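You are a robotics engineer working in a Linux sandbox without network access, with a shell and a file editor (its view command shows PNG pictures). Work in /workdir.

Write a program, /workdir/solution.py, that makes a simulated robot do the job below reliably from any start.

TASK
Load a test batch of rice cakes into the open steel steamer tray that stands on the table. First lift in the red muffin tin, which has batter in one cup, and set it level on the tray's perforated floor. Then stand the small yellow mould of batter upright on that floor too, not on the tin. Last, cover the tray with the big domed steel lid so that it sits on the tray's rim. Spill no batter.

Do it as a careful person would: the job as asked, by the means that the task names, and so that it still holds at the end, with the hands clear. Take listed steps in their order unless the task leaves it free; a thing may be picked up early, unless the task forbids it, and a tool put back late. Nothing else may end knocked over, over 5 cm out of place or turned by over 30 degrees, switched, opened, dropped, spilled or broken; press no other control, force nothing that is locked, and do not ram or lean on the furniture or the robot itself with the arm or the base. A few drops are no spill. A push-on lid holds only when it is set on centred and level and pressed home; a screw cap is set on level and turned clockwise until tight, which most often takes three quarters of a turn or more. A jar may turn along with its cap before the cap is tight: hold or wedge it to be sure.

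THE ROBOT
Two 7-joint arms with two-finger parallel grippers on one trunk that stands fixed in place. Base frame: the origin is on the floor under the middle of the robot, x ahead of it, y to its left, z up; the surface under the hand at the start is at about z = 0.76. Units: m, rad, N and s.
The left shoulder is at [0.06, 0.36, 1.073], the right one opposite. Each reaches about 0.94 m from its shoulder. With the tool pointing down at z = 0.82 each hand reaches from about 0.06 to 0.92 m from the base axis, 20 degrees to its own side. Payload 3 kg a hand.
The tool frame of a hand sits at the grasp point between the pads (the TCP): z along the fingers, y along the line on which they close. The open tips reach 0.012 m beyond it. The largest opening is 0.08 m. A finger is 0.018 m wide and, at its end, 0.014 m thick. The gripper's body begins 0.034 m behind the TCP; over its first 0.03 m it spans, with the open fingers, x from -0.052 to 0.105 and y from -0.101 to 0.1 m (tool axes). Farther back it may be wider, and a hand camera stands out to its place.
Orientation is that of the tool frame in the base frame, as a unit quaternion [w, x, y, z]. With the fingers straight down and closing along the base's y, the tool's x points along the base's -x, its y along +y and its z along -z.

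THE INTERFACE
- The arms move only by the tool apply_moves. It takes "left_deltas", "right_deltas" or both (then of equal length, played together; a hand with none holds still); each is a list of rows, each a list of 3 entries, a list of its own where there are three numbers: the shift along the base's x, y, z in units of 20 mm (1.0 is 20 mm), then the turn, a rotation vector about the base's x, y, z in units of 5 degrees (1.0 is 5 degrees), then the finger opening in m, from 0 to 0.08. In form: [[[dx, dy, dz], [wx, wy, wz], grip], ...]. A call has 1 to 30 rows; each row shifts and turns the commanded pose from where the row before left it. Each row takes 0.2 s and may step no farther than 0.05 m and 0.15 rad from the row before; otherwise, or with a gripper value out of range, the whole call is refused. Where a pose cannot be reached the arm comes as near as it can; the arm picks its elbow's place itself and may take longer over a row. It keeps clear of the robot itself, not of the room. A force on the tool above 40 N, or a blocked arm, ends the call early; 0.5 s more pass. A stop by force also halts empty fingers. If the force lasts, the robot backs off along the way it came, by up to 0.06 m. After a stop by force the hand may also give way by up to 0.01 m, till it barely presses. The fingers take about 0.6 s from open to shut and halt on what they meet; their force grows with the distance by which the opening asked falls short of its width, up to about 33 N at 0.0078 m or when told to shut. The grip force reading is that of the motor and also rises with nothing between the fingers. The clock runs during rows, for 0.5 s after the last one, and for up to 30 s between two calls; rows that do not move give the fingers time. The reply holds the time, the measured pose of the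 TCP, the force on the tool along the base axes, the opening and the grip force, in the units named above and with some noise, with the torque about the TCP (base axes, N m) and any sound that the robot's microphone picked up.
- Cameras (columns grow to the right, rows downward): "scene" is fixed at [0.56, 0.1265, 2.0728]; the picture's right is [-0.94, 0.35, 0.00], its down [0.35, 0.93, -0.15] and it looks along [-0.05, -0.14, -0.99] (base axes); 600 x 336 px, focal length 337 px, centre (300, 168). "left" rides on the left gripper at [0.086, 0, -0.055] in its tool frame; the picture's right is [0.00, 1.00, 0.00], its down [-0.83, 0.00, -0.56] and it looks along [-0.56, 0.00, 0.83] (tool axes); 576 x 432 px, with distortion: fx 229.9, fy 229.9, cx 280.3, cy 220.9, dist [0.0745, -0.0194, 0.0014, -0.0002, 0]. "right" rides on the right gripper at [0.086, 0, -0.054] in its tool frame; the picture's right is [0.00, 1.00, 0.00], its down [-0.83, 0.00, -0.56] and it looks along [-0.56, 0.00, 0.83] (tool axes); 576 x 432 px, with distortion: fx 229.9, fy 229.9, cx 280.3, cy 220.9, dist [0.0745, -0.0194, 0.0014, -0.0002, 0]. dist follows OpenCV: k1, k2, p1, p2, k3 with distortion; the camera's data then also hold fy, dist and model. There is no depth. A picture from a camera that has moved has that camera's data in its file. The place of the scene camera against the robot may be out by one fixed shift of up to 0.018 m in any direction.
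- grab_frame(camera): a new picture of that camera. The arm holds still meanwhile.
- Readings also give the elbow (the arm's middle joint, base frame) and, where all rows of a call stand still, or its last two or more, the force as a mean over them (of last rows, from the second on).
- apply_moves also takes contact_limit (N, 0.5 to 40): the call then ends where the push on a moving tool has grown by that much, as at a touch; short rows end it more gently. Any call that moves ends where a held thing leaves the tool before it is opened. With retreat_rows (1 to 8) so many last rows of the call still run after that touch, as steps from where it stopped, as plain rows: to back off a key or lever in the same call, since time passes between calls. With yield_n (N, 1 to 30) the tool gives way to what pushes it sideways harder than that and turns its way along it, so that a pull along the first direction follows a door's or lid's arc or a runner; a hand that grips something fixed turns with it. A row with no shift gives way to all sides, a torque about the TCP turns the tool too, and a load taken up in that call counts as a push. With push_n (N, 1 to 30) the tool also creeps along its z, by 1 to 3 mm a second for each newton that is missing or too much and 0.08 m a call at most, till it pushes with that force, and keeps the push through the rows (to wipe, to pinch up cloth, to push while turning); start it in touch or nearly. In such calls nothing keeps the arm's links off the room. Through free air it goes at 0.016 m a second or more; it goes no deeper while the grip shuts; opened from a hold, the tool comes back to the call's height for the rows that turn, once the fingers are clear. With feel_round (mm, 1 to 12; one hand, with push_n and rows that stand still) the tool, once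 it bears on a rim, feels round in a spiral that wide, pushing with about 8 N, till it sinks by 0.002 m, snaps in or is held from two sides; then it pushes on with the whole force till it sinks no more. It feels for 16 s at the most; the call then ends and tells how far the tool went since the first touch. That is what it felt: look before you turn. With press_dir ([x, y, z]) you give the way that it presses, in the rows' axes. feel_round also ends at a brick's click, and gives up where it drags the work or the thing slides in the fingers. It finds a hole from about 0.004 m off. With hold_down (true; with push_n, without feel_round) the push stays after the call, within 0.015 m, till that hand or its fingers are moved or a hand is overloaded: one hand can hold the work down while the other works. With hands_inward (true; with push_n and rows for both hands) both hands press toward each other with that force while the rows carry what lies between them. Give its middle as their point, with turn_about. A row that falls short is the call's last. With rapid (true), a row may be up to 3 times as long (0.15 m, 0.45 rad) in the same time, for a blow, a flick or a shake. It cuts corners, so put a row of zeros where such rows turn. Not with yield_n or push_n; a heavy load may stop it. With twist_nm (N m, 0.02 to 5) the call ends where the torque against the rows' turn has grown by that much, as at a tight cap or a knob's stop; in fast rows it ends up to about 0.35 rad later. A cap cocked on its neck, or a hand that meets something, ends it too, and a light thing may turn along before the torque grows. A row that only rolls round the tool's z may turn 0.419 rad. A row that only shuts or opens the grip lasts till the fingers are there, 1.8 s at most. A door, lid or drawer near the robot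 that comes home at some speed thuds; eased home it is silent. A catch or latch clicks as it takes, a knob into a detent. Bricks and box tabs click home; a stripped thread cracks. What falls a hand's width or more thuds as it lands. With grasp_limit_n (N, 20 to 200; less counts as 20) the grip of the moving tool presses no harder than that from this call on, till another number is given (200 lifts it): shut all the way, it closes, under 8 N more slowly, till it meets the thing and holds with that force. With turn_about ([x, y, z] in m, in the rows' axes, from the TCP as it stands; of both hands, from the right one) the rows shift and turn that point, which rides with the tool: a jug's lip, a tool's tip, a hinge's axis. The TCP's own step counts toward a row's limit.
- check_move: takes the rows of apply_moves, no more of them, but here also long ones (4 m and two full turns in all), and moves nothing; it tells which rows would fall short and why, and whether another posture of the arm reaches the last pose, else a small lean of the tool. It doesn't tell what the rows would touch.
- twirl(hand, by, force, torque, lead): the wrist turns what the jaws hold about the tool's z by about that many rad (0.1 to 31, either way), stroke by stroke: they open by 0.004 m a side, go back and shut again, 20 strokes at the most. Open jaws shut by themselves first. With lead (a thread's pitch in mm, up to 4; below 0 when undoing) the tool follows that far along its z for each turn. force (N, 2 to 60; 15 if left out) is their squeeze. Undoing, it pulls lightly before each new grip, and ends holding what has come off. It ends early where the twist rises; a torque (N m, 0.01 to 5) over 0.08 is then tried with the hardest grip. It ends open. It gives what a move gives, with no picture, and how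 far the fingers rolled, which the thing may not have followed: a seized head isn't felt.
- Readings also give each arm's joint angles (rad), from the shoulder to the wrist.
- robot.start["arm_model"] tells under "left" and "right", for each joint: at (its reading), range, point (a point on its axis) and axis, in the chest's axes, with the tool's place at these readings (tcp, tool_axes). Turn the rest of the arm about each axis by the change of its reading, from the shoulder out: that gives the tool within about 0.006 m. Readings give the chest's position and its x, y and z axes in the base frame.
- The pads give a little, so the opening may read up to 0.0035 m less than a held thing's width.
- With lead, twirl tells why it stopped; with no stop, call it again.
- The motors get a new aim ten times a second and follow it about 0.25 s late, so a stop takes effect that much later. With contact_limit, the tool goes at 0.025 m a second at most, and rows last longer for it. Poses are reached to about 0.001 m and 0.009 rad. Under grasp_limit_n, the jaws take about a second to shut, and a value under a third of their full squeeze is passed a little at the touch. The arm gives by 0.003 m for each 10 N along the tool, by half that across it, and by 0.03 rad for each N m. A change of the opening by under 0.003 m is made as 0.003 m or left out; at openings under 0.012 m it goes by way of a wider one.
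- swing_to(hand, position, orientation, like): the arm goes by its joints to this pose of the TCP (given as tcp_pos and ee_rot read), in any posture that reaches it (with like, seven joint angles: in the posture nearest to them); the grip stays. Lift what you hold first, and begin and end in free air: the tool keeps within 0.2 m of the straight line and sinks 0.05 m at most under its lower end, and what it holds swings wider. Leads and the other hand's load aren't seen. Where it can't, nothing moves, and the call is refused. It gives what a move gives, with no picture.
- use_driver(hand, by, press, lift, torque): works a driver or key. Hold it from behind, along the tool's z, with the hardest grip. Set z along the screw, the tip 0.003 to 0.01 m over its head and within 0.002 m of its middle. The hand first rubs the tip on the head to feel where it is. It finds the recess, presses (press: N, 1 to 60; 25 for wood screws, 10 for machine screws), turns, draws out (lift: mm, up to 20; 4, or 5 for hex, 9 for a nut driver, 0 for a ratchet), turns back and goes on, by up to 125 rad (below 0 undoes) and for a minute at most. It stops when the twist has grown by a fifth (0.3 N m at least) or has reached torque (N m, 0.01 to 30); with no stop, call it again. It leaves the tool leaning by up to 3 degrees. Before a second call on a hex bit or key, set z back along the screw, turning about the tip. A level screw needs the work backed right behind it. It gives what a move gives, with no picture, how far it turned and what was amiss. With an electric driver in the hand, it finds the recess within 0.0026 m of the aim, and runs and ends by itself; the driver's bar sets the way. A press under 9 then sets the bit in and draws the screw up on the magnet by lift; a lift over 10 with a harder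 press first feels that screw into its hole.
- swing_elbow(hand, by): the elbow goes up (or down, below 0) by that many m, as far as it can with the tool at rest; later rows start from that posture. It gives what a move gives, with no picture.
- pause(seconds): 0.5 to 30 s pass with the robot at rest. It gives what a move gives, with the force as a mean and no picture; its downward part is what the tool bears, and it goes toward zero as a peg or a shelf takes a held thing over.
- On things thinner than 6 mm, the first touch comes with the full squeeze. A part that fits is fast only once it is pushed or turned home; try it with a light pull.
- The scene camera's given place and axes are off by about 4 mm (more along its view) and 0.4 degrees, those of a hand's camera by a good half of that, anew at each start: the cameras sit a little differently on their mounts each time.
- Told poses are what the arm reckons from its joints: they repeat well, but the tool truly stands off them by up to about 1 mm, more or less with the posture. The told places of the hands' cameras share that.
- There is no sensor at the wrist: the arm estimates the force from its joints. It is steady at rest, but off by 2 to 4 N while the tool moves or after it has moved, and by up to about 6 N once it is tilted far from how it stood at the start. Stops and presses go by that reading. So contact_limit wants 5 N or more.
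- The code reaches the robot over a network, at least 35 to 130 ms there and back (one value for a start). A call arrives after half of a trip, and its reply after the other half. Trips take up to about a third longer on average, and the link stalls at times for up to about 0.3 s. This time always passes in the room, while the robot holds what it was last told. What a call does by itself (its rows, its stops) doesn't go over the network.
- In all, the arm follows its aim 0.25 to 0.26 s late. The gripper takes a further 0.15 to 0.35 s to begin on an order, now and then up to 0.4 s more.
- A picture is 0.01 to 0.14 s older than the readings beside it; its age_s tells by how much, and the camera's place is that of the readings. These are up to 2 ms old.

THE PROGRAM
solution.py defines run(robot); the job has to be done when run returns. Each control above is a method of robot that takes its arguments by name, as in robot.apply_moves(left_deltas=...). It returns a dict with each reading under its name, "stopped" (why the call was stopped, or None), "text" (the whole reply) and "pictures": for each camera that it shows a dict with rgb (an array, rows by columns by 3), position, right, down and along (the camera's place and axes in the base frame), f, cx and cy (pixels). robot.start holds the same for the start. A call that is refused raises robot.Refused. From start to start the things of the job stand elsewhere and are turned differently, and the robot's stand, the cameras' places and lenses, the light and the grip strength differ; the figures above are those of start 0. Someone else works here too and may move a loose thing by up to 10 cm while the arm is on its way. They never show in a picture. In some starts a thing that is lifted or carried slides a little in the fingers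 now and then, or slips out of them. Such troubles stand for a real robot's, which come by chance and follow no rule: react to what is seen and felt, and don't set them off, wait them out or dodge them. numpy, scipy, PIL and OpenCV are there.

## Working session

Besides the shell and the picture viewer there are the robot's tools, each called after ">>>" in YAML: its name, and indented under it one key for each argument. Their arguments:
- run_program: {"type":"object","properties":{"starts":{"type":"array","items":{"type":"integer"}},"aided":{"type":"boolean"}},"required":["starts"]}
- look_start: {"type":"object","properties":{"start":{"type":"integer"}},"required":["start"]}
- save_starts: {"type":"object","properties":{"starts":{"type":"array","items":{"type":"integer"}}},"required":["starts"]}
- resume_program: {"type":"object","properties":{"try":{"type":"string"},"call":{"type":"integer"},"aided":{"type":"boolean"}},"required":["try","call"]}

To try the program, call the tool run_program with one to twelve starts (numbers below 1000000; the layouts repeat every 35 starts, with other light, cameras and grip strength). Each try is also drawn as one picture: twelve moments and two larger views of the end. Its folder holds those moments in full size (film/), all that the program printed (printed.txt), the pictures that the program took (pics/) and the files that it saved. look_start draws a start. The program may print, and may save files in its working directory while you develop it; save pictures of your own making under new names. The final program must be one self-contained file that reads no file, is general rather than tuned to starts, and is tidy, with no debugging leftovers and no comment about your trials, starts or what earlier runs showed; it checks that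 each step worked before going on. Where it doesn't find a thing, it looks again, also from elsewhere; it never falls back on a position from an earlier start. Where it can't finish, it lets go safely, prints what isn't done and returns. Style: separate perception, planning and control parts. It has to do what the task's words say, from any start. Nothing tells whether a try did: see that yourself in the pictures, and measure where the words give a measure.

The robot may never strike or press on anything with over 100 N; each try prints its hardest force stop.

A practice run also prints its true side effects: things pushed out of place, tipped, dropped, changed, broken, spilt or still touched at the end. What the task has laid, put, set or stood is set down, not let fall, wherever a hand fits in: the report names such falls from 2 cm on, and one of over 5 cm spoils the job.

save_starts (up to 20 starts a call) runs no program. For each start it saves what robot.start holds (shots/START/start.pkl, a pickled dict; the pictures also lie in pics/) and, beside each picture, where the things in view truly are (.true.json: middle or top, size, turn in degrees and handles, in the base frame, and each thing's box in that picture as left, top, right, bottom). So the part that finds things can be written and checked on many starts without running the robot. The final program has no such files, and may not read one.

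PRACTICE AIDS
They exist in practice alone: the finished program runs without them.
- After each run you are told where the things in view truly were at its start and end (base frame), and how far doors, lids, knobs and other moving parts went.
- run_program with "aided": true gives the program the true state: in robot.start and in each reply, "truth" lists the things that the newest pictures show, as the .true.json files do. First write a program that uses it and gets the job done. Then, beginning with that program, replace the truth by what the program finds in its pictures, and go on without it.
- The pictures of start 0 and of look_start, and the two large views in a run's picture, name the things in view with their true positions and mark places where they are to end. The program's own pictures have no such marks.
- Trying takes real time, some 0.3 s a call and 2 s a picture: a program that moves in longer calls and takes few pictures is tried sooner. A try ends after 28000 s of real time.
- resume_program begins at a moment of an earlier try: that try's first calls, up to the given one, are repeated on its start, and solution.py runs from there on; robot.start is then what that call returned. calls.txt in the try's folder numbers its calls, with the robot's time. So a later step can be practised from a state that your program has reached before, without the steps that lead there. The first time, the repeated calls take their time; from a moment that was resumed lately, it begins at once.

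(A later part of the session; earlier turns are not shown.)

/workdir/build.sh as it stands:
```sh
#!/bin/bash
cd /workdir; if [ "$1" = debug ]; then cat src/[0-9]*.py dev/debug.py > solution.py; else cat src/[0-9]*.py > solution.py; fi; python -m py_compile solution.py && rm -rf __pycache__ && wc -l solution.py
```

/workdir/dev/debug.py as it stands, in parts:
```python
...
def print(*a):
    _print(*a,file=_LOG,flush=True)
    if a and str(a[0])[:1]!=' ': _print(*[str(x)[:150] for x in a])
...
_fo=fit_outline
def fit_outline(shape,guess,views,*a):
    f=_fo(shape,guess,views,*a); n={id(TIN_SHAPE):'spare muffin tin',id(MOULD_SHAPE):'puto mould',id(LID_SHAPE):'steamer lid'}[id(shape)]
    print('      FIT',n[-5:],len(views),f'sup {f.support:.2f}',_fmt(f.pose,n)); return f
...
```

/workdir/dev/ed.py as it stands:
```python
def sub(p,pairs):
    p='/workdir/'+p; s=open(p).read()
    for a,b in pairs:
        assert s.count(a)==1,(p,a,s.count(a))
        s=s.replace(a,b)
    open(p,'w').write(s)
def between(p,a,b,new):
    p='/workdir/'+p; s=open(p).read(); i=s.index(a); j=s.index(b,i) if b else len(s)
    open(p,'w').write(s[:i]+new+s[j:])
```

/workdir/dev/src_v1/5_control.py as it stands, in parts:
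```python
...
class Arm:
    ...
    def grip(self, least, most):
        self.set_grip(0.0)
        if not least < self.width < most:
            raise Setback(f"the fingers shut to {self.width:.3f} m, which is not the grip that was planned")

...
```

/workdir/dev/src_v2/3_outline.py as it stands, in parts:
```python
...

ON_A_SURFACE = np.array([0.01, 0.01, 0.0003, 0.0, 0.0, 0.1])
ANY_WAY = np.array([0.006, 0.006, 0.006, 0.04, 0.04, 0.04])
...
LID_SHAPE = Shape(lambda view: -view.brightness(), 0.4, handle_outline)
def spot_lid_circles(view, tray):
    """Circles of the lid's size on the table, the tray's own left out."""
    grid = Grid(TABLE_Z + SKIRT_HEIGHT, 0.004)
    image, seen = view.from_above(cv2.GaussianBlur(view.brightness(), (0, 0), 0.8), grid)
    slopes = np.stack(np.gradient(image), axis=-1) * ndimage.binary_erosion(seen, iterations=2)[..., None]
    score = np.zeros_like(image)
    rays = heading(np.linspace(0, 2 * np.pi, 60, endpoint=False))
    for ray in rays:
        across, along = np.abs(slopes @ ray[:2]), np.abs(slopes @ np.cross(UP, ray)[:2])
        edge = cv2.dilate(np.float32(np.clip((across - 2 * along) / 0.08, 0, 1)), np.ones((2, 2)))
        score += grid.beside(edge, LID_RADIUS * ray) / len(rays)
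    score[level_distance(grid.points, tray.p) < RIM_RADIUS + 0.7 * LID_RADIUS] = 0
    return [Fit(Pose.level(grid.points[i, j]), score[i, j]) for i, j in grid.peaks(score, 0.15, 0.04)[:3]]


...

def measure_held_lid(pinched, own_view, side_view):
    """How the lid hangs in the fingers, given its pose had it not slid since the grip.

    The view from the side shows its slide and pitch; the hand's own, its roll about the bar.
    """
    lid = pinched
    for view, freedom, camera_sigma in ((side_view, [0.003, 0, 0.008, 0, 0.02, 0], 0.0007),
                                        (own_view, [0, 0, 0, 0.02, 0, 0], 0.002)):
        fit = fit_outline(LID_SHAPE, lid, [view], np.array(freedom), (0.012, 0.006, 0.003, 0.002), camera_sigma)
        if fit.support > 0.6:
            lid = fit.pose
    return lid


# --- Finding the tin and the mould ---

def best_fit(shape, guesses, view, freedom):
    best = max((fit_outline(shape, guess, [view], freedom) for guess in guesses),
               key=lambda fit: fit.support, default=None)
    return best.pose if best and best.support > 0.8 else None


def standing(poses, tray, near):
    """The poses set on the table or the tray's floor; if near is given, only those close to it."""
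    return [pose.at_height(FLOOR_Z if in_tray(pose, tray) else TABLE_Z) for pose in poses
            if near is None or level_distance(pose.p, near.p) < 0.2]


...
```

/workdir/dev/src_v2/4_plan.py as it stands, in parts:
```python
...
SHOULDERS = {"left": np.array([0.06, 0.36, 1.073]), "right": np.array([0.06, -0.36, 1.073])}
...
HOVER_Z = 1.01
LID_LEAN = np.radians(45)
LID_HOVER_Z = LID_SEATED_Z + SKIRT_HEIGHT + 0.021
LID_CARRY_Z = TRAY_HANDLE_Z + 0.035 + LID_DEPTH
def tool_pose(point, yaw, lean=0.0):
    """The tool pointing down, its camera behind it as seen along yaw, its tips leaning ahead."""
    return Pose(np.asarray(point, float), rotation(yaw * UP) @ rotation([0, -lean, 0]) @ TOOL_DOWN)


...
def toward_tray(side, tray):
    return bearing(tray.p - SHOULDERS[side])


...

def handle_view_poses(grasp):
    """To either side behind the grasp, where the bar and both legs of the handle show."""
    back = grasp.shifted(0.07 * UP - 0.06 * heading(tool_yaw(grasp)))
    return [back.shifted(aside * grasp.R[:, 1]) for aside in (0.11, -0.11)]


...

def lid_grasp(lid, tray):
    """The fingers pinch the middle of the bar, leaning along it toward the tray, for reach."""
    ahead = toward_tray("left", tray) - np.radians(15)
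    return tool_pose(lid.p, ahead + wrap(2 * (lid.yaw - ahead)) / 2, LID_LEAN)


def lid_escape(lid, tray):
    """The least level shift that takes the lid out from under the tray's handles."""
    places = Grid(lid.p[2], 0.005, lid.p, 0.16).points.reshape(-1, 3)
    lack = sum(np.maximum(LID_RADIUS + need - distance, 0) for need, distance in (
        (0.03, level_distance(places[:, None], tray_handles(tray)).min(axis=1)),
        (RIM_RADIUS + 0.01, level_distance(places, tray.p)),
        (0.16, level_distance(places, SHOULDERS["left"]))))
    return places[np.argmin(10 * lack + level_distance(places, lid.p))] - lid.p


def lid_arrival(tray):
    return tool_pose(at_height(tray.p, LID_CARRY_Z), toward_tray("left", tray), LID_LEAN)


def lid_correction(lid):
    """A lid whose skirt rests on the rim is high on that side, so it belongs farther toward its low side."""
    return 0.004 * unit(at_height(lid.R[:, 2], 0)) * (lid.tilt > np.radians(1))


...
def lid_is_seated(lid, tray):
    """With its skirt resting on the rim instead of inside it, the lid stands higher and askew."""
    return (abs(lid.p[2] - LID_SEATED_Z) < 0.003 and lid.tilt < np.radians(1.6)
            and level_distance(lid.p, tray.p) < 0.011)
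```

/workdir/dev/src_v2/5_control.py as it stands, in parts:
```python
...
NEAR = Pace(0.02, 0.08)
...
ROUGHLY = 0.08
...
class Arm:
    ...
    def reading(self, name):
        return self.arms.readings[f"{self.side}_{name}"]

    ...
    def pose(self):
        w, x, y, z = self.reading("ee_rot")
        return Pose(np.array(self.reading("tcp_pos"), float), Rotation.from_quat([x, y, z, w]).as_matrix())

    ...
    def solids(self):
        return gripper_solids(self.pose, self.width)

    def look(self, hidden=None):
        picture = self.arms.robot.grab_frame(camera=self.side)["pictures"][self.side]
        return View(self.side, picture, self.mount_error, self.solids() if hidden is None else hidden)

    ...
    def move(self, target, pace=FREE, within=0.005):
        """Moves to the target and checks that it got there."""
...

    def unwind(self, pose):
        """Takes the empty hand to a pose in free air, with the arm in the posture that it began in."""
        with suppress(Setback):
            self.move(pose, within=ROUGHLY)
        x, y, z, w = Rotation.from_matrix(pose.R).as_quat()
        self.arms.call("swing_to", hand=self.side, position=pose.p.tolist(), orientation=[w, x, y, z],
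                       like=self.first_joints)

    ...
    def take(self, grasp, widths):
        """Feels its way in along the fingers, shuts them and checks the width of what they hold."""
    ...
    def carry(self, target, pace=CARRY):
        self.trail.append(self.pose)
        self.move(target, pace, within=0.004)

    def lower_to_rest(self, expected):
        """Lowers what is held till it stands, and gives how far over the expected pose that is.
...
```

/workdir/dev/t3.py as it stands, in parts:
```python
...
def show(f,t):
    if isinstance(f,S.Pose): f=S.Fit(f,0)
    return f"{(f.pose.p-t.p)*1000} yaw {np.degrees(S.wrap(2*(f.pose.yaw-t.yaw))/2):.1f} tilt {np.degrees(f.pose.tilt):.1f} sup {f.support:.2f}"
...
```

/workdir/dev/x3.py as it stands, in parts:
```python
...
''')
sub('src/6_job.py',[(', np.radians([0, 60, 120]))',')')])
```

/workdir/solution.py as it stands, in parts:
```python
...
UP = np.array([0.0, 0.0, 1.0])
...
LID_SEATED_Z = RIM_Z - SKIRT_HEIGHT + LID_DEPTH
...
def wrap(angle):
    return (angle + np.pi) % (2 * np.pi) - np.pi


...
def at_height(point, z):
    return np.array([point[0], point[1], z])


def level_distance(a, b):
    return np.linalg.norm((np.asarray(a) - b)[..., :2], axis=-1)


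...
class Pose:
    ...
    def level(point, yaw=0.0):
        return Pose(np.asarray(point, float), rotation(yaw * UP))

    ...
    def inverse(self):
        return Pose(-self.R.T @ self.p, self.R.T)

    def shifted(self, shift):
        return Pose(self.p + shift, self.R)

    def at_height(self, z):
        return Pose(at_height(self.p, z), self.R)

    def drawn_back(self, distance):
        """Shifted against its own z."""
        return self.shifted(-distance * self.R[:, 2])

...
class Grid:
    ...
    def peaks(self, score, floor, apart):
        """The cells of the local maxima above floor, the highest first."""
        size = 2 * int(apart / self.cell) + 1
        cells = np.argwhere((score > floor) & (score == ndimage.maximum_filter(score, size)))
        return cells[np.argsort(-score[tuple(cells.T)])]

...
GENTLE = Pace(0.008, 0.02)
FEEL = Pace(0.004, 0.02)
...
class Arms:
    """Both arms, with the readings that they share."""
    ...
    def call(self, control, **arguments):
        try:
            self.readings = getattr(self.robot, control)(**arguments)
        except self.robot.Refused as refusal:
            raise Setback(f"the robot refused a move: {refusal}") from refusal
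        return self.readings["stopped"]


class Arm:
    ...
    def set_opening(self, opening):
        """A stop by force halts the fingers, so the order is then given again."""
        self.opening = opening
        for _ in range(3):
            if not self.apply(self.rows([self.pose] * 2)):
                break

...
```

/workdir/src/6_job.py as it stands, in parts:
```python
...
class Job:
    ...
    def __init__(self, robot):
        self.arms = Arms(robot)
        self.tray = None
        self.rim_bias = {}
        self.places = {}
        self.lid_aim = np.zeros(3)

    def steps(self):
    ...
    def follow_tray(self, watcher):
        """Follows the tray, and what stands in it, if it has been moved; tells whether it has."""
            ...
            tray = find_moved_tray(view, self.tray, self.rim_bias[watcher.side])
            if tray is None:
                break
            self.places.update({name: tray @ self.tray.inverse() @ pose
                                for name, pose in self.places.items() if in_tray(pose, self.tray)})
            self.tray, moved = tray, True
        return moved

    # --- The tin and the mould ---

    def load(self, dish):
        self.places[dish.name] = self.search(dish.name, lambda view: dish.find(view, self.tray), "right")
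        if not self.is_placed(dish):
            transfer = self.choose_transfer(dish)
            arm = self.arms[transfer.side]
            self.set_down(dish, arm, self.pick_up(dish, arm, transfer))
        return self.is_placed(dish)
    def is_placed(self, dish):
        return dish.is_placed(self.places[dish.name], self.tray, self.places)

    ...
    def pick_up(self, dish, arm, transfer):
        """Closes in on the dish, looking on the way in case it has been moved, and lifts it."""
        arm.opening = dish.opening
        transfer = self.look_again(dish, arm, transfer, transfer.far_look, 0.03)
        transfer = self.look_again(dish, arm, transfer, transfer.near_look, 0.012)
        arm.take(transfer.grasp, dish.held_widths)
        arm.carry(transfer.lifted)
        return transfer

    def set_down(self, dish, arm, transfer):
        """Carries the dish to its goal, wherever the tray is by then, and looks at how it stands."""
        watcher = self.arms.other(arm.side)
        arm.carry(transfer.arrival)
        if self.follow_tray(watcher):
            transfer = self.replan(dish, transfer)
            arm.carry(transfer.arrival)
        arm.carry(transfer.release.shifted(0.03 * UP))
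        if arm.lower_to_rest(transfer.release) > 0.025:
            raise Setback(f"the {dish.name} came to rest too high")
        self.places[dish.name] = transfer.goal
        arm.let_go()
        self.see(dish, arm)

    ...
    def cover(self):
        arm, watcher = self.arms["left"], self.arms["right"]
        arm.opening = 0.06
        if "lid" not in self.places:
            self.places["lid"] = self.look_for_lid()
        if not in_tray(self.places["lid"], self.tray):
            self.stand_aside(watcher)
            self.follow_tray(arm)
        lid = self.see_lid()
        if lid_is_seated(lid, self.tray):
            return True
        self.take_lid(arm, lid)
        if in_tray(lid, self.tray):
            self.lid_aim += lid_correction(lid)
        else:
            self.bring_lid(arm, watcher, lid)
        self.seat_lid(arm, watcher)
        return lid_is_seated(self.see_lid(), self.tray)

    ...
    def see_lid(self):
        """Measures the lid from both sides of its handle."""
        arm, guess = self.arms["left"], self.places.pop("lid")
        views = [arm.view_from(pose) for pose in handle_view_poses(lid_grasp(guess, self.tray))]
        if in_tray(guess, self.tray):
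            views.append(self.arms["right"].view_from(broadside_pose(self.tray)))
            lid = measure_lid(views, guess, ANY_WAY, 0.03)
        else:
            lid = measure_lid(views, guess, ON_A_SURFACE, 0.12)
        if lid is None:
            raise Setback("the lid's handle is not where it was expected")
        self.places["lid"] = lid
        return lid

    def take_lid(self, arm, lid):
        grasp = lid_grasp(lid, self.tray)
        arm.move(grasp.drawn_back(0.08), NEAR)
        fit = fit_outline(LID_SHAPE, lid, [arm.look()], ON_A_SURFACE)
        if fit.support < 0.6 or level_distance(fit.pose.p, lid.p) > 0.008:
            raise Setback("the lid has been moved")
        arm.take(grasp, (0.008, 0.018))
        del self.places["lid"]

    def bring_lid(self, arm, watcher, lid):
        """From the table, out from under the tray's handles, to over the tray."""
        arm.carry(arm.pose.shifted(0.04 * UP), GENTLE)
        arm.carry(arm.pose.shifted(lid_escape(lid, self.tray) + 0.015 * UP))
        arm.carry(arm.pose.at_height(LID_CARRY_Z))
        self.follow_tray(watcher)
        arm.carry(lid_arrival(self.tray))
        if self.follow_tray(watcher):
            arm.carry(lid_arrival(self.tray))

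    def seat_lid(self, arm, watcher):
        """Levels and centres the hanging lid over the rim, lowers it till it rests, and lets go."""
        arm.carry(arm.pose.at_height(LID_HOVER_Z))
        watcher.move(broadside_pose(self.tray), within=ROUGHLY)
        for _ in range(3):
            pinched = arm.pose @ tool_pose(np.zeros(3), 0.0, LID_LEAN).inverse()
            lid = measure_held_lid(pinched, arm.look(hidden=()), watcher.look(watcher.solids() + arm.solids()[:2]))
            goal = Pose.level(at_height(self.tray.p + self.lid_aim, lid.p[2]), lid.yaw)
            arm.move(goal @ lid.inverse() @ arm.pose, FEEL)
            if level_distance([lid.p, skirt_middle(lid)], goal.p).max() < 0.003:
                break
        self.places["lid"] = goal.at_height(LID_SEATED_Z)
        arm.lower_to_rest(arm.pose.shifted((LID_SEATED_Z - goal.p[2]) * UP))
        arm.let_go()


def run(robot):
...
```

```bash
cd /workdir/dev; cat > x5.py <<'E'
from ed import *
sub('src/3_outline.py',[('grid.peaks(score, 0.15, 0.04)[:3]]','grid.peaks(score, 0.55, 0.04)[:3]]')])
between('src/3_outline.py','def measure_held_lid','# --- Finding the tin and the mould','''def measure_held_lid(pinched, own_view, side_view):
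    """How the lid hangs in the fingers, given its pose had it not slid since the grip.

    The view from the side shows its slide and pitch; the hand's own, its roll about the bar.
    """
    slid = [pinched.shifted(-slide * UP) for slide in (0.0, 0.008, 0.016)]
    lid = best_fit(LID_SHAPE, slid, side_view, np.array([0.003, 0, 0.008, 0, 0.02, 0]), 0.6) or pinched
    return best_fit(LID_SHAPE, [lid], own_view, np.array([0, 0, 0, 0.02, 0, 0]), 0.6, camera_sigma=0.002) or lid


''')
between('src/3_outline.py','def best_fit','def standing','')
sub('src/3_outline.py',[('''ON_A_SURFACE = ''','''def best_fit(shape, guesses, view, freedom, least_support=0.8, **options):
    """The pose of the best of the fits from these guesses, if it is good enough."""
    best = max((fit_outline(shape, guess, [view], freedom, **options) for guess in guesses),
               key=lambda fit: fit.support, default=None)
    return best.pose if best and best.support > least_support else None


ON_A_SURFACE = ''')])
sub('src/4_plan.py',[('LID_LEAN = np.radians(45)\n',''),('SKIRT_HEIGHT + 0.021','SKIRT_HEIGHT + 0.027')])
between('src/4_plan.py','def handle_view_poses','# --- The tin and the mould ---','''def handle_view_poses(lid):
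    """To either side behind the lid's handle, where its bar and both its legs show."""
    return [lid @ tool_pose([-0.06, aside, 0.07], 0.0, np.radians(45)) for aside in (0.11, -0.11)]


''')
between('src/4_plan.py','def lid_grasp','def lid_escape','''def facing_tray(lid, tray):
    """The lid's pose made level, with its x along the bar toward the tray's side."""
    ahead = toward_tray("left", tray) - np.radians(15)
    return Pose.level(lid.p, ahead + wrap(2 * (lid.yaw - ahead)) / 2)


def lid_pinch(tray):
    """The tool's pose in the lid's frame.

    The fingers lean along the bar as much as the reach to the tray needs, and go
    as deep over it as the gripper's body allows at that lean.
    """
    stretch = np.interp(level_distance(tray.p, SHOULDERS["left"]), [0.83, 0.885], [0, 1])
    lean, depth = np.radians(30 + 15 * stretch), 0.012 - 0.006 * stretch
    return tool_pose(np.zeros(3), 0.0, lean).drawn_back(-depth)


''')
between('src/4_plan.py','def lid_arrival','def lid_correction','''def lid_arrival(tray):
    return Pose.level(at_height(tray.p, LID_CARRY_Z), toward_tray("left", tray))


''')
between('src/5_control.py','    def unwind','        x, y, z, w = ','''    def unwind(self, pose):
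        """Takes the empty hand to a pose in free air, with the arm in about the posture that it began in."""
        with suppress(Setback):
            self.move(pose, within=ROUGHLY)
            if np.abs(np.subtract(self.reading("joint angles"), self.first_joints))[:6].max() < 1.0:
                return
''')
sub('src/6_job.py',[
('        self.places = {}\n','        self.places = {}\n        self.set_by_hand = set()\n'),
('''        return dish.is_placed(self.places[dish.name], self.tray, self.places)''',
 '''        """A dish that fell into its place still has to be set down there."""
        return dish.name in self.set_by_hand and dish.is_placed(self.places[dish.name], self.tray, self.places)'''),
('''        arm.take(transfer.grasp, dish.held_widths)
''','''        self.set_by_hand.discard(dish.name)
        arm.take(transfer.grasp, dish.held_widths)
'''),
('''        self.places[dish.name] = transfer.goal
''','''        self.places[dish.name] = transfer.goal
        self.set_by_hand.add(dish.name)
'''),
('''        if lid_is_seated(lid, self.tray):
            return True
        self.take_lid(arm, lid)
''','''        if "lid" in self.set_by_hand and lid_is_seated(lid, self.tray):
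            return True
        pinch = lid_pinch(self.tray)
        self.take_lid(arm, lid, pinch)
'''),
('''            self.bring_lid(arm, watcher, lid)
        self.seat_lid(arm, watcher)''','''            self.bring_lid(arm, watcher, lid, pinch)
        self.seat_lid(arm, watcher, pinch)'''),
('handle_view_poses(lid_grasp(guess, self.tray))','handle_view_poses(facing_tray(guess, self.tray))'),
('''    def take_lid(self, arm, lid):
        grasp = lid_grasp(lid, self.tray)
        arm.move(grasp.drawn_back(0.08), NEAR)''','''    def take_lid(self, arm, lid, pinch):
        grasp = facing_tray(lid, self.tray) @ pinch
        arm.move(grasp.drawn_back(0.09), NEAR)'''),
('''        arm.take(grasp, (0.008, 0.018))
''','''        self.set_by_hand.discard("lid")
        arm.take(grasp, (0.008, 0.018))
'''),
('def bring_lid(self, arm, watcher, lid):','def bring_lid(self, arm, watcher, lid, pinch):'),
('''        arm.carry(arm.pose.at_height(LID_CARRY_Z))
        self.follow_tray(watcher)
        arm.carry(lid_arrival(self.tray))
        if self.follow_tray(watcher):
            arm.carry(lid_arrival(self.tray))''','''        arm.carry(arm.pose.at_height(LID_CARRY_Z + pinch.p[2]))
        self.follow_tray(watcher)
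        arm.carry(lid_arrival(self.tray) @ pinch)
        if self.follow_tray(watcher):
            arm.carry(lid_arrival(self.tray) @ pinch)'''),
('def seat_lid(self, arm, watcher):','def seat_lid(self, arm, watcher, pinch):'),
('arm.pose.at_height(LID_HOVER_Z))','arm.pose.at_height(LID_HOVER_Z + pinch.p[2]))'),
('''            pinched = arm.pose @ tool_pose(np.zeros(3), 0.0, LID_LEAN).inverse()
            lid = measure_held_lid(pinched, arm.look(hidden=()), watcher.look(watcher.solids() + arm.solids()[:2]))
''','''            own_view, side_view = arm.look(hidden=()), watcher.look(watcher.solids() + arm.solids()[:2])
            lid = measure_held_lid(arm.pose @ pinch.inverse(), own_view, side_view)
'''),
('''        self.places["lid"] = goal.at_height(LID_SEATED_Z)
        arm.lower_to_rest(arm.pose.shifted((LID_SEATED_Z - goal.p[2]) * UP))
''','''        arm.lower_to_rest(arm.pose.shifted((LID_SEATED_Z - goal.p[2]) * UP))
        self.places["lid"] = goal.at_height(LID_SEATED_Z)
        self.set_by_hand.add("lid")
''')])
sub('dev/debug.py',[('def fit_outline(shape,guess,views,*a):\n    f=_fo(shape,guess,views,*a)','def fit_outline(shape,guess,views,*a,**k):\n    f=_fo(shape,guess,views,*a,**k)')])
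E
python x5.py; cd ..; ./build.sh debug; python -m pyflakes solution.py 2>&1 | head
```

```text
1508 solution.py
python3.13: No module named pyflakes
```

>>> run_program:
  starts: [33,24,23]
  aided: true

```text
start 33: the program ran to its end; ended at 397 s after 264 calls; force stops 2, the hardest at 40 N; side effects: steamer lid was dropped, not set down; picture: runs/025_start33/film.png
truly, at the start (base frame, m): spare muffin tin middle [0.36, -0.23, 0.776], turned 0.0 degrees; upper steamer tray top [0.72, -0.05, 0.763], turned -70.0 degrees; puto mould middle [0.308, -0.01, 0.775], turned 131.0 degrees; steamer lid middle [0.47, 0.35, 0.874], turned -90.0 degrees; rim of the upper steamer tray top [0.72, -0.05, 0.866], turned -78.0 degrees
truly, at the end (base frame, m): spare muffin tin middle [0.757, -0.108, 0.779], turned -76.0 degrees; puto mould middle [0.722, 0.029, 0.778], turned 132.0 degrees; steamer lid middle [0.54, -0.098, 0.956], turned -73.0 degrees; anthurium leaf middle [0.912, -0.404, 1.012], turned to 0.1 degrees (shut -25.0, open 35.0); anthurium flower middle [0.976, -0.457, 1.108], turned to 0.0 degrees (shut -25.0, open 35.0); anthurium flower middle [1.035, -0.328, 1.143], turned to -0.0 degrees (shut -25.0, open 35.0); anthurium leaf middle [0.94, -0.473, 0.93], turned to 0.1 degrees (shut -25.0, open 35.0); part-topped muffin tin middle [0.64, -0.502, 0.776], turned 127.0 degrees
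truly, parts that move: anthurium leaf turns from -25 (shut) to 35 (open) degrees: 0 at the start, 0 to 0.1 on the way, 0.1 at the end; anthurium leaf turns from -25 (shut) to 35 (open) degrees: 0 at the start, 0 to 0 on the way, 0 at the end; anthurium leaf turns from -25 (shut) to 35 (open) degrees: 0.1 at the start, 0.1 to 0.1 on the way, 0.1 at the end; anthurium leaf turns from -25 (shut) to 35 (open) degrees: 0 at the start, 0 to 0 on the way, 0 at the end; anthurium flower turns from -25 (shut) to 35 (open) degrees: -0 at the start, -0 to -0 on the way, -0 at the end; anthurium leaf turns from -25 (shut) to 35 (open) degrees: 0.1 at the start, 0.1 to 0.1 on the way, 0.1 at the end; anthurium leaf turns from -25 (shut) to 35 (open) degrees: 0.1 at the start, 0.1 to 0.1 on the way, 0.1 at the end; anthurium flower turns from -25 (shut) to 35 (open) degrees: 0 at the start, 0 to 0 on the way, 0 at the end
While covering the tray with the lid: it slipped out of the fingers.
While covering the tray with the lid: it slipped out of the fingers.
While covering the tray with the lid: the lid's handle is not where it was expected.
While covering the tray with the lid: the lid's handle is not where it was expected.
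While covering the tray with the lid: the lid's handle is not where it was expected.
While covering the tray with the lid: the lid's handle is not where it was expected.
While covering the tray with the lid: the lid's handle is not where it was expected.
While covering the tray with the lid: the lid's handle is not where it was expected.
Not done: covering the tray with the lid.

start 24: the program ran to its end; ended at 185 s after 110 calls; force stops 0; side effects: none; picture: runs/025_start24/film.png
truly, at the start (base frame, m): spare muffin tin middle [0.46, -0.28, 0.776], turned 0.0 degrees; upper steamer tray top [0.82, -0.1, 0.763], turned -70.0 degrees; puto mould middle [0.419, -0.032, 0.775], turned -135.0 degrees; steamer lid middle [0.57, 0.3, 0.874], turned -90.0 degrees; rim of the upper steamer tray top [0.82, -0.1, 0.866], turned -78.0 degrees
truly, at the end (base frame, m): steamer lid middle [0.819, -0.101, 0.984], turned -31.0 degrees; anthurium leaf middle [1.012, -0.453, 1.012], turned to 0.1 degrees (shut -25.0, open 35.0); anthurium flower middle [1.076, -0.507, 1.108], turned to 0.0 degrees (shut -25.0, open 35.0); part-topped muffin tin middle [0.74, -0.552, 0.776], turned 127.0 degrees
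truly, parts that move: anthurium leaf turns from -25 (shut) to 35 (open) degrees: 0.1 at the start, 0.1 to 0.1 on the way, 0.1 at the end; anthurium leaf turns from -25 (shut) to 35 (open) degrees: 0 at the start, 0 to 0 on the way, 0 at the end; anthurium leaf turns from -25 (shut) to 35 (open) degrees: 0 at the start, 0 to 0 on the way, 0 at the end; anthurium flower turns from -25 (shut) to 35 (open) degrees: -0 at the start, -0 to -0 on the way, -0 at the end; anthurium leaf turns from -25 (shut) to 35 (open) degrees: 0.1 at the start, 0.1 to 0.1 on the way, 0.1 at the end; anthurium leaf turns from -25 (shut) to 35 (open) degrees: 0.1 at the start, 0.1 to 0.1 on the way, 0.1 at the end; anthurium flower turns from -25 (shut) to 35 (open) degrees: 0 at the start, 0 to 0 on the way, 0 at the end; anthurium flower turns from -25 (shut) to 35 (open) degrees: 0 at the start, 0 to 0 on the way, 0 at the end
While standing the mould on the tray's floor: the mould is not where it was expected.
Done: the tin and the mould stand in the tray, and the lid sits on its rim.

start 23: the program ran to its end; ended at 496 s after 362 calls; force stops 0; side effects: none; picture: runs/025_start23/film.png
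truly, at the start (base frame, m): spare muffin tin middle [0.41, -0.23, 0.776], turned 0.0 degrees; upper steamer tray top [0.77, -0.05, 0.763], turned -70.0 degrees; puto mould middle [0.302, -0.014, 0.775], turned -82.0 degrees; steamer lid middle [0.52, 0.35, 0.874], turned -90.0 degrees; rim of the upper steamer tray top [0.77, -0.05, 0.866], turned -78.0 degrees; anthurium leaf middle [0.962, -0.404, 1.012], turned to 0.1 degrees (shut -25.0, open 35.0); anthurium flower middle [1.026, -0.457, 1.108], turned to 0.0 degrees (shut -25.0, open 35.0); part-topped muffin tin middle [0.69, -0.502, 0.776], turned 127.0 degrees
truly, at the end (base frame, m): steamer lid middle [0.764, -0.055, 0.984], turned -36.0 degrees; anthurium leaf middle [0.962, -0.404, 1.012], turned to 0.1 degrees (shut -25.0, open 35.0); anthurium flower middle [1.026, -0.457, 1.108], turned to 0.0 degrees (shut -25.0, open 35.0); anthurium flower middle [1.085, -0.328, 1.143], turned to -0.0 degrees (shut -25.0, open 35.0); part-topped muffin tin middle [0.69, -0.502, 0.776], turned 127.0 degrees; anthurium leaf middle [0.99, -0.473, 0.93], turned to 0.1 degrees (shut -25.0, open 35.0)
truly, parts that move: anthurium leaf turns from -25 (shut) to 35 (open) degrees: 0.1 at the start, 0.1 to 0.1 on the way, 0.1 at the end; anthurium flower turns from -25 (shut) to 35 (open) degrees: 0 at the start, 0 to 0 on the way, -0 at the end; anthurium leaf turns from -25 (shut) to 35 (open) degrees: 0.1 at the start, 0.1 to 0.1 on the way, 0.1 at the end; anthurium leaf turns from -25 (shut) to 35 (open) degrees: 0 at the start, 0 to 0 on the way, 0 at the end; anthurium leaf turns from -25 (shut) to 35 (open) degrees: 0 at the start, 0 to 0 on the way, 0 at the end; anthurium flower turns from -25 (shut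) to 35 (open) degrees: -0 at the start, -0 to -0 on the way, -0 at the end; anthurium leaf turns from -25 (shut) to 35 (open) degrees: 0.1 at the start, 0.1 to 0.1 on the way, 0.1 at the end; anthurium leaf turns from -25 (shut) to 35 (open) degrees: 0.1 at the start, 0.1 to 0.1 on the way, 0.1 at the end
While covering the tray with the lid: the fingers shut to 0.000 m, which is not the grip that was planned.
While covering the tray with the lid: it slipped out of the fingers.
While covering the tray with the lid: it slipped out of the fingers.
While covering the tray with the lid: it slipped out of the fingers.
While covering the tray with the lid: it slipped out of the fingers.
While covering the tray with the lid: it slipped out of the fingers.
While covering the tray with the lid: it slipped out of the fingers.
Not done: covering the tray with the lid.
```

```bash
cd /workdir; for r in 025_start33 025_start23; do echo == $r; awk '/cover.take_lid/{f=1} f' runs/$r/log.txt | grep -vE "RIM|TRAY|PIC|SPOT| r [0-9s]" | sed -E 's/ q \[[^]]*\]//; s/up \[[^]]*\]//' | cut -c1-140 | head -42; done
```

```text
== 025_start33
      FIT r lid 1 sup 0.99 [0.4717, 0.3473, 0.9778] yaw 90.0 tilt 0.00  ERR [1.7, -2.7, -0.2] skirtERR [1.7, -2.7]
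   118.8 l 3 [0.4708, 0.3616, 0.9976] w 0.0601 F [1.1, 1.3, 0.8] 
   121.2 l 9 [0.4705, 0.3437, 0.9677] w 0.0601 F [0.2, 2.3, 2.0] 
      TRUTH r lid ([0.471, 0.35, 0.874], 0, [[0.471, 0.35, 0.978]]) -90.0
   122.5 l 1 [0.4706, 0.3437, 0.9678] w 0.0127 F [0.2, 1.8, 2.1] 
      TRUTH r lid ([0.47, 0.345, 0.874], 0, [[0.47, 0.345, 0.978]]) -90.0
   124.2 l 6 [0.4718, 0.3438, 1.0079] w 0.0 F [0.1, 1.2, 2.6] stopped in row 6 (left hand): the held thing left the tool; the commanded pose
While covering the tray with the lid: it slipped out of the fingers.
   124.9 l 1 [0.4718, 0.3438, 1.0079] w 0.0 F [0.1, 1.0, 2.7] 
   126.3 l 1 [0.4718, 0.3438, 1.0079] w 0.0603 F [0.2, 1.2, 2.9] 
   127.6 l 4 [0.4717, 0.384, 1.0777] w 0.0603 F [-0.3, 1.1, 0.0] 
   130.9 l 6 [0.6451, 0.2747, 1.1964] w 0.0603 F [0.8, 4.9, 0.3] 
   135.1 l 12 [0.4235, 0.2296, 1.1707] w 0.0603 F [0.9, 2.1, -0.3] 
   139.5 l 12 [0.6451, 0.274, 1.1965] w 0.0603 F [0.1, 2.6, 0.6] 
   142.4 l 7 [0.5763, 0.3974, 1.0482] w 0.0603 F [-0.2, 3.1, 1.0] 
   144.3 l 6 [0.3578, 0.3983, 1.0478] w 0.0603 F [0.3, 2.2, 0.2] 
      FIT r lid 2 sup 0.99 [0.4713, 0.3452, 0.9778] yaw 90.2 tilt 0.00  ERR [1.3, 0.2, -0.2] skirtERR [1.3, 0.2]
   149.8 l 6 [0.4711, 0.3838, 1.0449] w 0.0603 F [-3.4, 2.3, 1.0] 
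      FIT r lid 1 sup 1.00 [0.4715, 0.3434, 0.9778] yaw 90.3 tilt 0.00  ERR [1.5, -1.6, -0.2] skirtERR [1.5, -1.6]
   151.1 l 3 [0.4708, 0.3563, 0.9979] w 0.0603 F [0.7, 3.0, 1.4] 
   153.4 l 9 [0.4719, 0.3397, 0.9675] w 0.0603 F [-0.2, 2.0, 2.8] 
      TRUTH r lid ([0.472, 0.345, 0.874], 0, [[0.472, 0.345, 0.978]]) -90.0
   154.8 l 1 [0.4718, 0.3397, 0.967] w 0.0125 F [-0.2, 3.0, 2.3] 
      TRUTH r lid ([0.473, 0.342, 0.914], 2, [[0.471, 0.345, 1.018]]) -90.0
   156.5 l 5 [0.4717, 0.3397, 1.0075] w 0.0125 F [0.5, 0.7, -4.2] 
      TRUTH r lid ([0.448, 0.418, 0.929], 2, [[0.446, 0.421, 1.033]]) -90.0
   158.1 l 5 [0.4467, 0.415, 1.0224] w 0.0125 F [-1.8, 2.6, -5.2] 
      TRUTH r lid ([0.448, 0.418, 1.044], 2, [[0.447, 0.421, 1.148]]) -90.0
   160.4 l 9 [0.4466, 0.4142, 1.1319] w 0.0 F [-0.6, 2.1, -5.4] stopped in row 7 (left hand): the held thing left the tool; the commanded po
While covering the tray with the lid: it slipped out of the fingers.
      TRUTH r lid ([0.449, 0.411, 1.044], 6, [[0.447, 0.422, 1.147]]) -90.0
   161.1 l 1 [0.4466, 0.4142, 1.132] w 0.0 F [-0.5, 1.7, -5.6] 
      TRUTH r lid ([0.476, 0.407, 1.041], 9, [[0.476, 0.422, 1.145]]) -90.0
   162.9 l 1 [0.4462, 0.414, 1.1302] w 0.0603 F [-1.3, 2.4, -3.6] 
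      TRUTH r lid ([0.47, 0.456, 1.114], 5, [[0.477, 0.461, 1.218]]) -90.0
   164.3 l 4 [0.4464, 0.4538, 1.2021] w 0.0603 F [0.1, 2.0, -5.7] 
      TRUTH r lid ([0.483, 0.453, 1.113], 6, [[0.476, 0.461, 1.217]]) -91.0
      TRUTH r lid ([0.691, 0.277, 1.106], 11, [[0.674, 0.287, 1.209]]) -82.0
   167.6 l 7 [0.645, 0.2752, 1.1956] w 0.0603 F [0.2, 1.9, -4.1] 
      TRUTH r lid ([0.694, 0.293, 1.107], 12, [[0.674, 0.286, 1.209]]) -81.0
      TRUTH r lid ([0.425, 0.265, 1.082], 4, [[0.422, 0.259, 1.187]]) -17.0
   171.7 l 12 [0.423, 0.2282, 1.1708] w 0.0603 F [-1.4, 1.8, -5.1] 
== 025_start23
      FIT r lid 1 sup 1.00 [0.5205, 0.3486, 0.978] yaw 90.0 tilt 0.00  ERR [0.5, -1.4, 0.0] skirtERR [0.5, -1.4]
   121.1 l 3 [0.5205, 0.3608, 0.9981] w 0.0601 F [-2.6, 0.1, 1.8] 
   123.4 l 9 [0.5202, 0.344, 0.9678] w 0.0601 F [-1.7, 0.4, 2.2] 
   124.8 l 1 [0.5204, 0.3437, 0.9677] w 0.0129 F [-1.9, 0.8, 2.0] 
      TRUTH r lid ([0.521, 0.344, 0.913], 3, [[0.521, 0.35, 1.017]]) -90.0
   126.6 l 6 [0.5207, 0.3439, 1.0067] w 0.0129 F [-0.5, -0.6, -5.9] 
      TRUTH r lid ([0.48, 0.404, 0.928], 4, [[0.48, 0.41, 1.033]]) -90.0
   128.2 l 5 [0.4799, 0.4041, 1.023] w 0.0129 F [-1.5, 1.3, -5.0] 
      TRUTH r lid ([0.481, 0.403, 1.077], 4, [[0.481, 0.41, 1.181]]) -90.0
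   130.5 l 9 [0.4807, 0.4037, 1.1719] w 0.0129 F [-2.1, 1.3, -5.6] 
      TRUTH r lid ([0.751, -0.014, 1.076], 6, [[0.743, -0.009, 1.18]]) -37.0
   138.8 l 30 [0.7477, -0.013, 1.1709] w 0.0129 F [-1.4, 0.0, -6.0] 
      TRUTH r lid ([0.777, -0.056, 1.077], 6, [[0.768, -0.051, 1.18]]) -31.0
   139.9 l 3 [0.7735, -0.0546, 1.1711] w 0.0129 F [-0.5, 0.5, -5.4] 
      TRUTH r lid ([0.778, -0.057, 1.077], 6, [[0.769, -0.052, 1.18]]) -31.0
      TRUTH r lid ([0.778, -0.057, 1.077], 6, [[0.769, -0.052, 1.181]]) -31.0
      TRUTH r lid ([0.778, -0.056, 1.025], 5, [[0.769, -0.051, 1.129]]) -31.0
   142.9 l 4 [0.7745, -0.0544, 1.1198] w 0.0129 F [-0.6, 0.2, -4.5] 
      FIT r lid 1 sup 0.99 [0.7697, -0.052, 1.1279] yaw -30.0 tilt 4.22  ERR [0.7, -1.0, -1.1] skirtERR [-4.3, 1.2]
      FIT r lid 1 sup 0.99 [0.7697, -0.052, 1.1278] yaw -30.0 tilt 4.22  ERR [0.7, -1.0, -1.2] skirtERR [-4.3, 1.2]
      FIT r lid 1 sup 0.96 [0.77, -0.0522, 1.1275] yaw -30.0 tilt 3.62  ERR [1.0, -1.2, -1.5] skirtERR [-6.0, 2.2]
      FIT r lid 1 sup 0.78 [0.7697, -0.052, 1.1279] yaw -30.0 tilt 4.23  ERR [0.7, -1.0, -1.1] skirtERR [-4.8, 0.3]
      TRUTH r lid ([0.772, -0.052, 1.024], 2, [[0.769, -0.051, 1.128]]) -31.0
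   146.8 l 4 [0.7739, -0.0539, 1.1185] w 0.0129 F [-1.8, -0.5, -6.4] 
      FIT r lid 1 sup 0.96 [0.7696, -0.0515, 1.1274] yaw -30.0 tilt 0.64  ERR [0.6, -0.5, -0.6] skirtERR [-3.2, 1.7]
      FIT r lid 1 sup 0.96 [0.7696, -0.0515, 1.1274] yaw -30.0 tilt 0.63  ERR [0.6, -0.5, -0.6] skirtERR [-3.2, 1.6]
      FIT r lid 1 sup 0.94 [0.7698, -0.0517, 1.1271] yaw -30.0 tilt 0.34  ERR [0.8, -0.7, -0.9] skirtERR [-4.6, 2.4]
      FIT r lid 1 sup 0.75 [0.7696, -0.0515, 1.1274] yaw -30.0 tilt 0.57  ERR [0.6, -0.5, -0.6] skirtERR [-3.5, 1.1]
      TRUTH r lid ([0.773, -0.051, 1.024], 2, [[0.77, -0.051, 1.128]]) -31.0
   148.4 l 1 [0.775, -0.0534, 1.1187] w 0.0129 F [-2.2, -0.5, -5.7] 
      TRUTH r lid ([0.774, -0.051, 0.989], 2, [[0.77, -0.05, 1.094]]) -31.0
   151.2 l 13 [0.7748, -0.0534, 1.0845] w 0.0129 F [-0.4, -1.9, -3.2] stopped in row 11 (left hand): the force on the tool changed by as muc
      TRUTH n tin ([0.782, -0.081, 0.779], 0, None) -70.0
   152.4 l 5 [0.7748, -0.0534, 1.0845] w 0.0129 F [-1.1, -1.6, -2.2] stopped in row 3 (left hand): the force on the tool changed by as much 
   154.2 l 1 [0.7744, -0.0532, 1.0841] w 0.0601 F [-1.9, -0.5, 1.3] 
   155.7 l 4 [0.7443, -0.0367, 1.1562] w 0.0601 F [-1.1, 0.5, 2.0] 
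   157.6 l 3 [0.774, 0.0729, 1.1587] w 0.0601 F [-0.6, -0.6, 1.7] 
   159.5 l 6 [0.6623, -0.1165, 1.1575] w 0.0601 F [-1.6, -1.1, 1.5] 
      FIT r lid 3 sup 1.00 [0.7702, -0.0509, 1.0931] yaw -30.9 tilt 1.74  ERR [0.2, -0.9, -0.9] skirtERR [-1.8, -0.6]
   162.9 l 6 [0.7747, 0.0731, 1.1633] w 0.0601 F [-1.4, -0.6, 0.6] 
   164.7 l 6 [0.6631, -0.1125, 1.1625] w 0.0601 F [-1.0, -0.4, 2.0] 
      FIT r lid 3 sup 1.00 [0.7707, -0.0506, 1.0928] yaw -30.9 tilt 1.78  ERR [0.7, -0.6, -1.2] skirtERR [-1.0, 0.1]
```

```bash
cd /workdir; r=025_start24; awk '/cover.take_lid/{f=1} f' runs/$r/log.txt | grep -vE "RIM|TRAY|PIC|SPOT|FIT| r [0-9s]" | sed -E 's/ q \[[^]]*\]//; s/up \[[^]]*\]//' | cut -c1-100 | head -22; echo; grep -E "mould|While" runs/$r/log.txt | sed -E 's/up \[[^]]*\]//' | cut -c1-130; grep -B6 -A3 "While standing" runs/$r/log.txt | cut -c1-110
```

```text
   141.9 l 3 [0.5693, 0.3204, 0.9986] w 0.0601 F [1.0, 1.3, 2.1] 
   144.3 l 9 [0.5703, 0.2951, 0.9735] w 0.0601 F [0.6, 2.7, 2.7] 
   145.5 l 1 [0.5703, 0.2951, 0.9735] w 0.0135 F [0.7, 2.8, 2.9] 
      TRUTH r lid ([0.57, 0.3, 0.914], 0, [[0.57, 0.3, 1.019]]) -90.0
   147.2 l 6 [0.5704, 0.2954, 1.0141] w 0.0135 F [1.7, 1.3, -5.5] 
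      TRUTH r lid ([0.525, 0.355, 0.929], 0, [[0.525, 0.355, 1.033]]) -90.0
   148.8 l 5 [0.5255, 0.3498, 1.0285] w 0.0135 F [0.8, 1.3, -6.0] 
      TRUTH r lid ([0.526, 0.355, 1.079], 0, [[0.526, 0.355, 1.184]]) -90.0
   151.2 l 9 [0.5259, 0.3507, 1.179] w 0.0135 F [0.9, -0.4, -6.2] 
      TRUTH r lid ([0.526, 0.355, 1.079], 0, [[0.526, 0.355, 1.183]]) -90.0
      TRUTH r lid ([0.526, 0.355, 1.079], 0, [[0.525, 0.355, 1.183]]) -90.0
      TRUTH r lid ([0.801, -0.072, 1.079], 1, [[0.8, -0.072, 1.183]]) -35.0
   159.4 l 30 [0.804, -0.0754, 1.1786] w 0.0135 F [1.7, 2.6, -5.3] 
      TRUTH r lid ([0.82, -0.101, 1.079], 1, [[0.819, -0.102, 1.183]]) -32.0
   160.5 l 2 [0.8232, -0.1039, 1.1789] w 0.0135 F [0.8, 1.9, -6.2] 
      TRUTH r lid ([0.82, -0.102, 1.079], 1, [[0.819, -0.102, 1.183]]) -32.0
      TRUTH r lid ([0.82, -0.102, 1.025], 0, [[0.819, -0.102, 1.129]]) -31.0
   163.8 l 4 [0.8235, -0.1043, 1.1246] w 0.0135 F [1.7, 1.3, -5.3] 
      TRUTH r lid ([0.82, -0.101, 1.025], 0, [[0.819, -0.1, 1.13]]) -31.0
   167.8 l 1 [0.8234, -0.1029, 1.1249] w 0.0135 F [0.8, 2.3, -5.1] 
      TRUTH r lid ([0.819, -0.101, 0.984], 0, [[0.819, -0.101, 1.088]]) -31.0
   171.2 l 14 [0.8232, -0.1033, 1.0835] w 0.0135 F [1.3, 0.5, -3.5] stopped in row 14 (left hand): t

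      TRUTH mould ([0.419, -0.032, 0.775], 0, None) -135.0
      FIT mould 1 sup 1.00 [0.4189, -0.0343, 0.7601] yaw 0.0 tilt 0.00  ERR [-0.1, -2.3, 0.1]
      FIT mould 1 sup 0.40 [0.7217, -0.813, 0.76] yaw -0.0 tilt 0.00  ERR [302.7, -781.0, 0.0]
      FIT mould 1 sup 1.00 [0.419, -0.0331, 0.7601] yaw -0.0 tilt 0.00  ERR [0.0, -1.1, 0.1]
      FIT mould 1 sup 1.00 [0.4185, -0.0326, 0.7603] yaw -0.0 tilt 0.00  ERR [-0.5, -0.6, 0.3]
      TRUTH mould ([0.418, -0.031, 0.933], 0, None) -135.0
      TRUTH mould ([0.75, -0.009, 0.933], 0, None) -98.0
      TRUTH mould ([0.75, -0.01, 0.809], 0, None) -97.0
      TRUTH mould ([0.751, -0.01, 0.778], 0, None) -97.0
      FIT mould 1 sup 0.80 [0.7514, -0.0103, 0.7634] yaw 0.0 tilt 0.00  ERR [0.4, -0.3, 0.4]
While standing the mould on the tray's floor: the mould is not where it was expected.
      FIT mould 1 sup 0.40 [0.7214, -0.8117, 0.76] yaw -0.0 tilt 0.00  ERR [-29.6, -801.7, -3.0]
      FIT mould 1 sup 1.00 [0.7509, -0.0082, 0.763] yaw 0.0 tilt 0.00  ERR [-0.1, 1.8, 0.0]
      FIT mould 1 sup 0.35 [0.7158, -0.8029, 0.76] yaw -0.0 tilt 0.00  ERR [-35.2, -792.9, -3.0]
      FIT mould 1 sup 0.11 [0.9445, -0.6787, 0.76] yaw -0.0 tilt 0.00  ERR [193.5, -668.7, -3.0]
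Done: the tin and the mould stand in the tray, and the lid sits on its rim.
   95.0 r 11 [0.7509, -0.0109, 0.7808] w 0.0538 F [0.7, 0.6, 0.8] q [0.3, 1.1, 0.2, 1.0, -0.2, 1.0, -1.7] stop
   96.3 r 1 [0.7509, -0.011, 0.7807] w 0.0799 F [1.1, 1.0, 0.5] q [0.3, 1.1, 0.2, 1.0, -0.2, 1.0, -1.7] 
   97.9 r 5 [0.7506, -0.0123, 0.8602] w 0.0799 F [1.5, 0.2, -0.3] q [0.3, 1.0, 0.2, 1.1, -0.2, 1.1, -1.7] 
   100.2 r 8 [0.7503, -0.0116, 1.0097] w 0.0799 F [0.0, 1.8, 0.4] q [0.3, 0.9, 0.3, 0.9, -0.2, 1.4, -1.7] 
   PIC 20 right load.set_down.see
      FIT mould 1 sup 0.80 [0.7514, -0.0103, 0.7634] yaw 0.0 tilt 0.00 up [0.0, 0.0] ERR [0.4, -0.3, 0.4]
While standing the mould on the tray's floor: the mould is not where it was expected.
   102.7 l 4 [0.7402, 0.2225, 1.2527] w 0.0799 F [0.3, 0.1, -0.2] q [0.2, 0.8, 0.2, 0.4, -0.1, 2.0, -1.1] 
   104.1 r 4 [0.749, -0.0132, 1.0892] w 0.0799 F [0.7, 0.3, -1.2] q [0.4, 1.0, 0.2, 0.5, -0.2, 1.7, -1.7] 
   105.4 l 2 [0.74, 0.2231, 1.1965] w 0.0799 F [0.0, 0.2, 0.9] q [0.1, 0.5, 0.1, 1.0, -0.1, 1.6, -1.1] 
```

```bash
cd /workdir; cat > dev/probe.py <<'E'

def run(robot):
    arms=Arms(robot); a=arms['left']; a.opening=0.06
    def T(): return [t for t in arms.readings['truth'] if t['name']=='steamer lid'][0]
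    first=True
    for h in (0,4,5,6,7,8,9,10):
        t=T(); lid=Pose.level(t['handles'][0],np.radians(-90))
        g=lid@tool_pose([0,0,-h/1000],0.0,np.radians(45))
        if first: a.move(g.drawn_back(0.08)); first=False
        try:
            a.take(g,(0,1)); w=a.width; z=a.pose.p[2]
            a.carry(a.pose.shifted(0.02*UP),GENTLE); a.arms.call('pause',seconds=1.0); t=T()
            print(h,'true h',round((0.978-z)*1000,1),'w',w,a.width,'bar-tcp',np.round((np.array(t['handles'][0])-a.pose.p)*1000,1),'c-h',np.round((np.array(t['centre'])-t['handles'][0])*1000),t['tilt'])
            a.lower_to_rest(g)
        except Setback as s:
            print(h,s); a.move(g,FEEL,within=0.02)
        a.set_opening(0.06); a.move(g.drawn_back(0.04),NEAR)
E
cat src/[0-9]*.py dev/probe.py > solution.py
```

```text
(no output)
```

>>> run_program:
  starts: [0]
  aided: true

```text
start 0: the program ran to its end; ended at 102 s after 65 calls; force stops 0; side effects: none; picture: runs/026_start0/film.png
truly, at the start (base frame, m): spare muffin tin middle [0.36, -0.28, 0.776], turned 0.0 degrees; upper steamer tray top [0.72, -0.1, 0.763], turned -70.0 degrees; puto mould middle [0.265, 0.008, 0.775], turned -127.0 degrees; steamer lid middle [0.47, 0.3, 0.874], turned -90.0 degrees; rim of the upper steamer tray top [0.72, -0.1, 0.866], turned -78.0 degrees; sauce ladle middle [0.82, 0.39, 0.79], turned -6.0 degrees; anthurium leaf middle [0.912, -0.454, 1.012], turned to 0.1 degrees (shut -25.0, open 35.0)
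truly, at the end (base frame, m): spare muffin tin middle [0.36, -0.28, 0.776], turned 0.0 degrees; upper steamer tray top [0.72, -0.1, 0.763], turned -70.0 degrees; puto mould middle [0.265, 0.008, 0.775], turned -127.0 degrees; steamer lid middle [0.47, 0.3, 0.874], turned -90.0 degrees; rim of the upper steamer tray top [0.72, -0.1, 0.866], turned -78.0 degrees; sauce ladle middle [0.82, 0.39, 0.79], turned -6.0 degrees; anthurium leaf middle [0.912, -0.454, 1.012], turned to 0.1 degrees (shut -25.0, open 35.0)
truly, parts that move: anthurium leaf turns from -25 (shut) to 35 (open) degrees: 0.1 at the start, 0.1 to 0.1 on the way, 0.1 at the end
0 true h 0.4 w 0.0136 0.0136 bar-tcp [-0.1 -1.   0.7] c-h [   1.    0. -105.] 0
4 true h 4.2 w 0.0136 0.0136 bar-tcp [0.3 0.5 4.5] c-h [   0.    0. -105.] 0
5 true h 4.5 w 0.0136 0.0136 bar-tcp [-0.2 -0.7  4.6] c-h [   0.    0. -105.] 0
6 true h 5.0 w 0.0136 0.0136 bar-tcp [-0.2  0.   5.5] c-h [   0.    0. -105.] 0
7 true h 6.2 w 0.0136 0.0136 bar-tcp [-0.2 -1.   6.2] c-h [   0.    0. -104.] 0
8 true h 8.1 w 0.0133 0.0133 bar-tcp [-0.4  0.5  8.4] c-h [   0.    0. -105.] 0
9 true h 8.5 w 0.0133 0.0133 bar-tcp [-0.5 -0.2  8.3] c-h [   0.    0. -104.] 0
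10 true h 8.7 w 0.0133 0.0133 bar-tcp [-0.4 -0.5  8.9] c-h [   0.    0. -105.] 0
```

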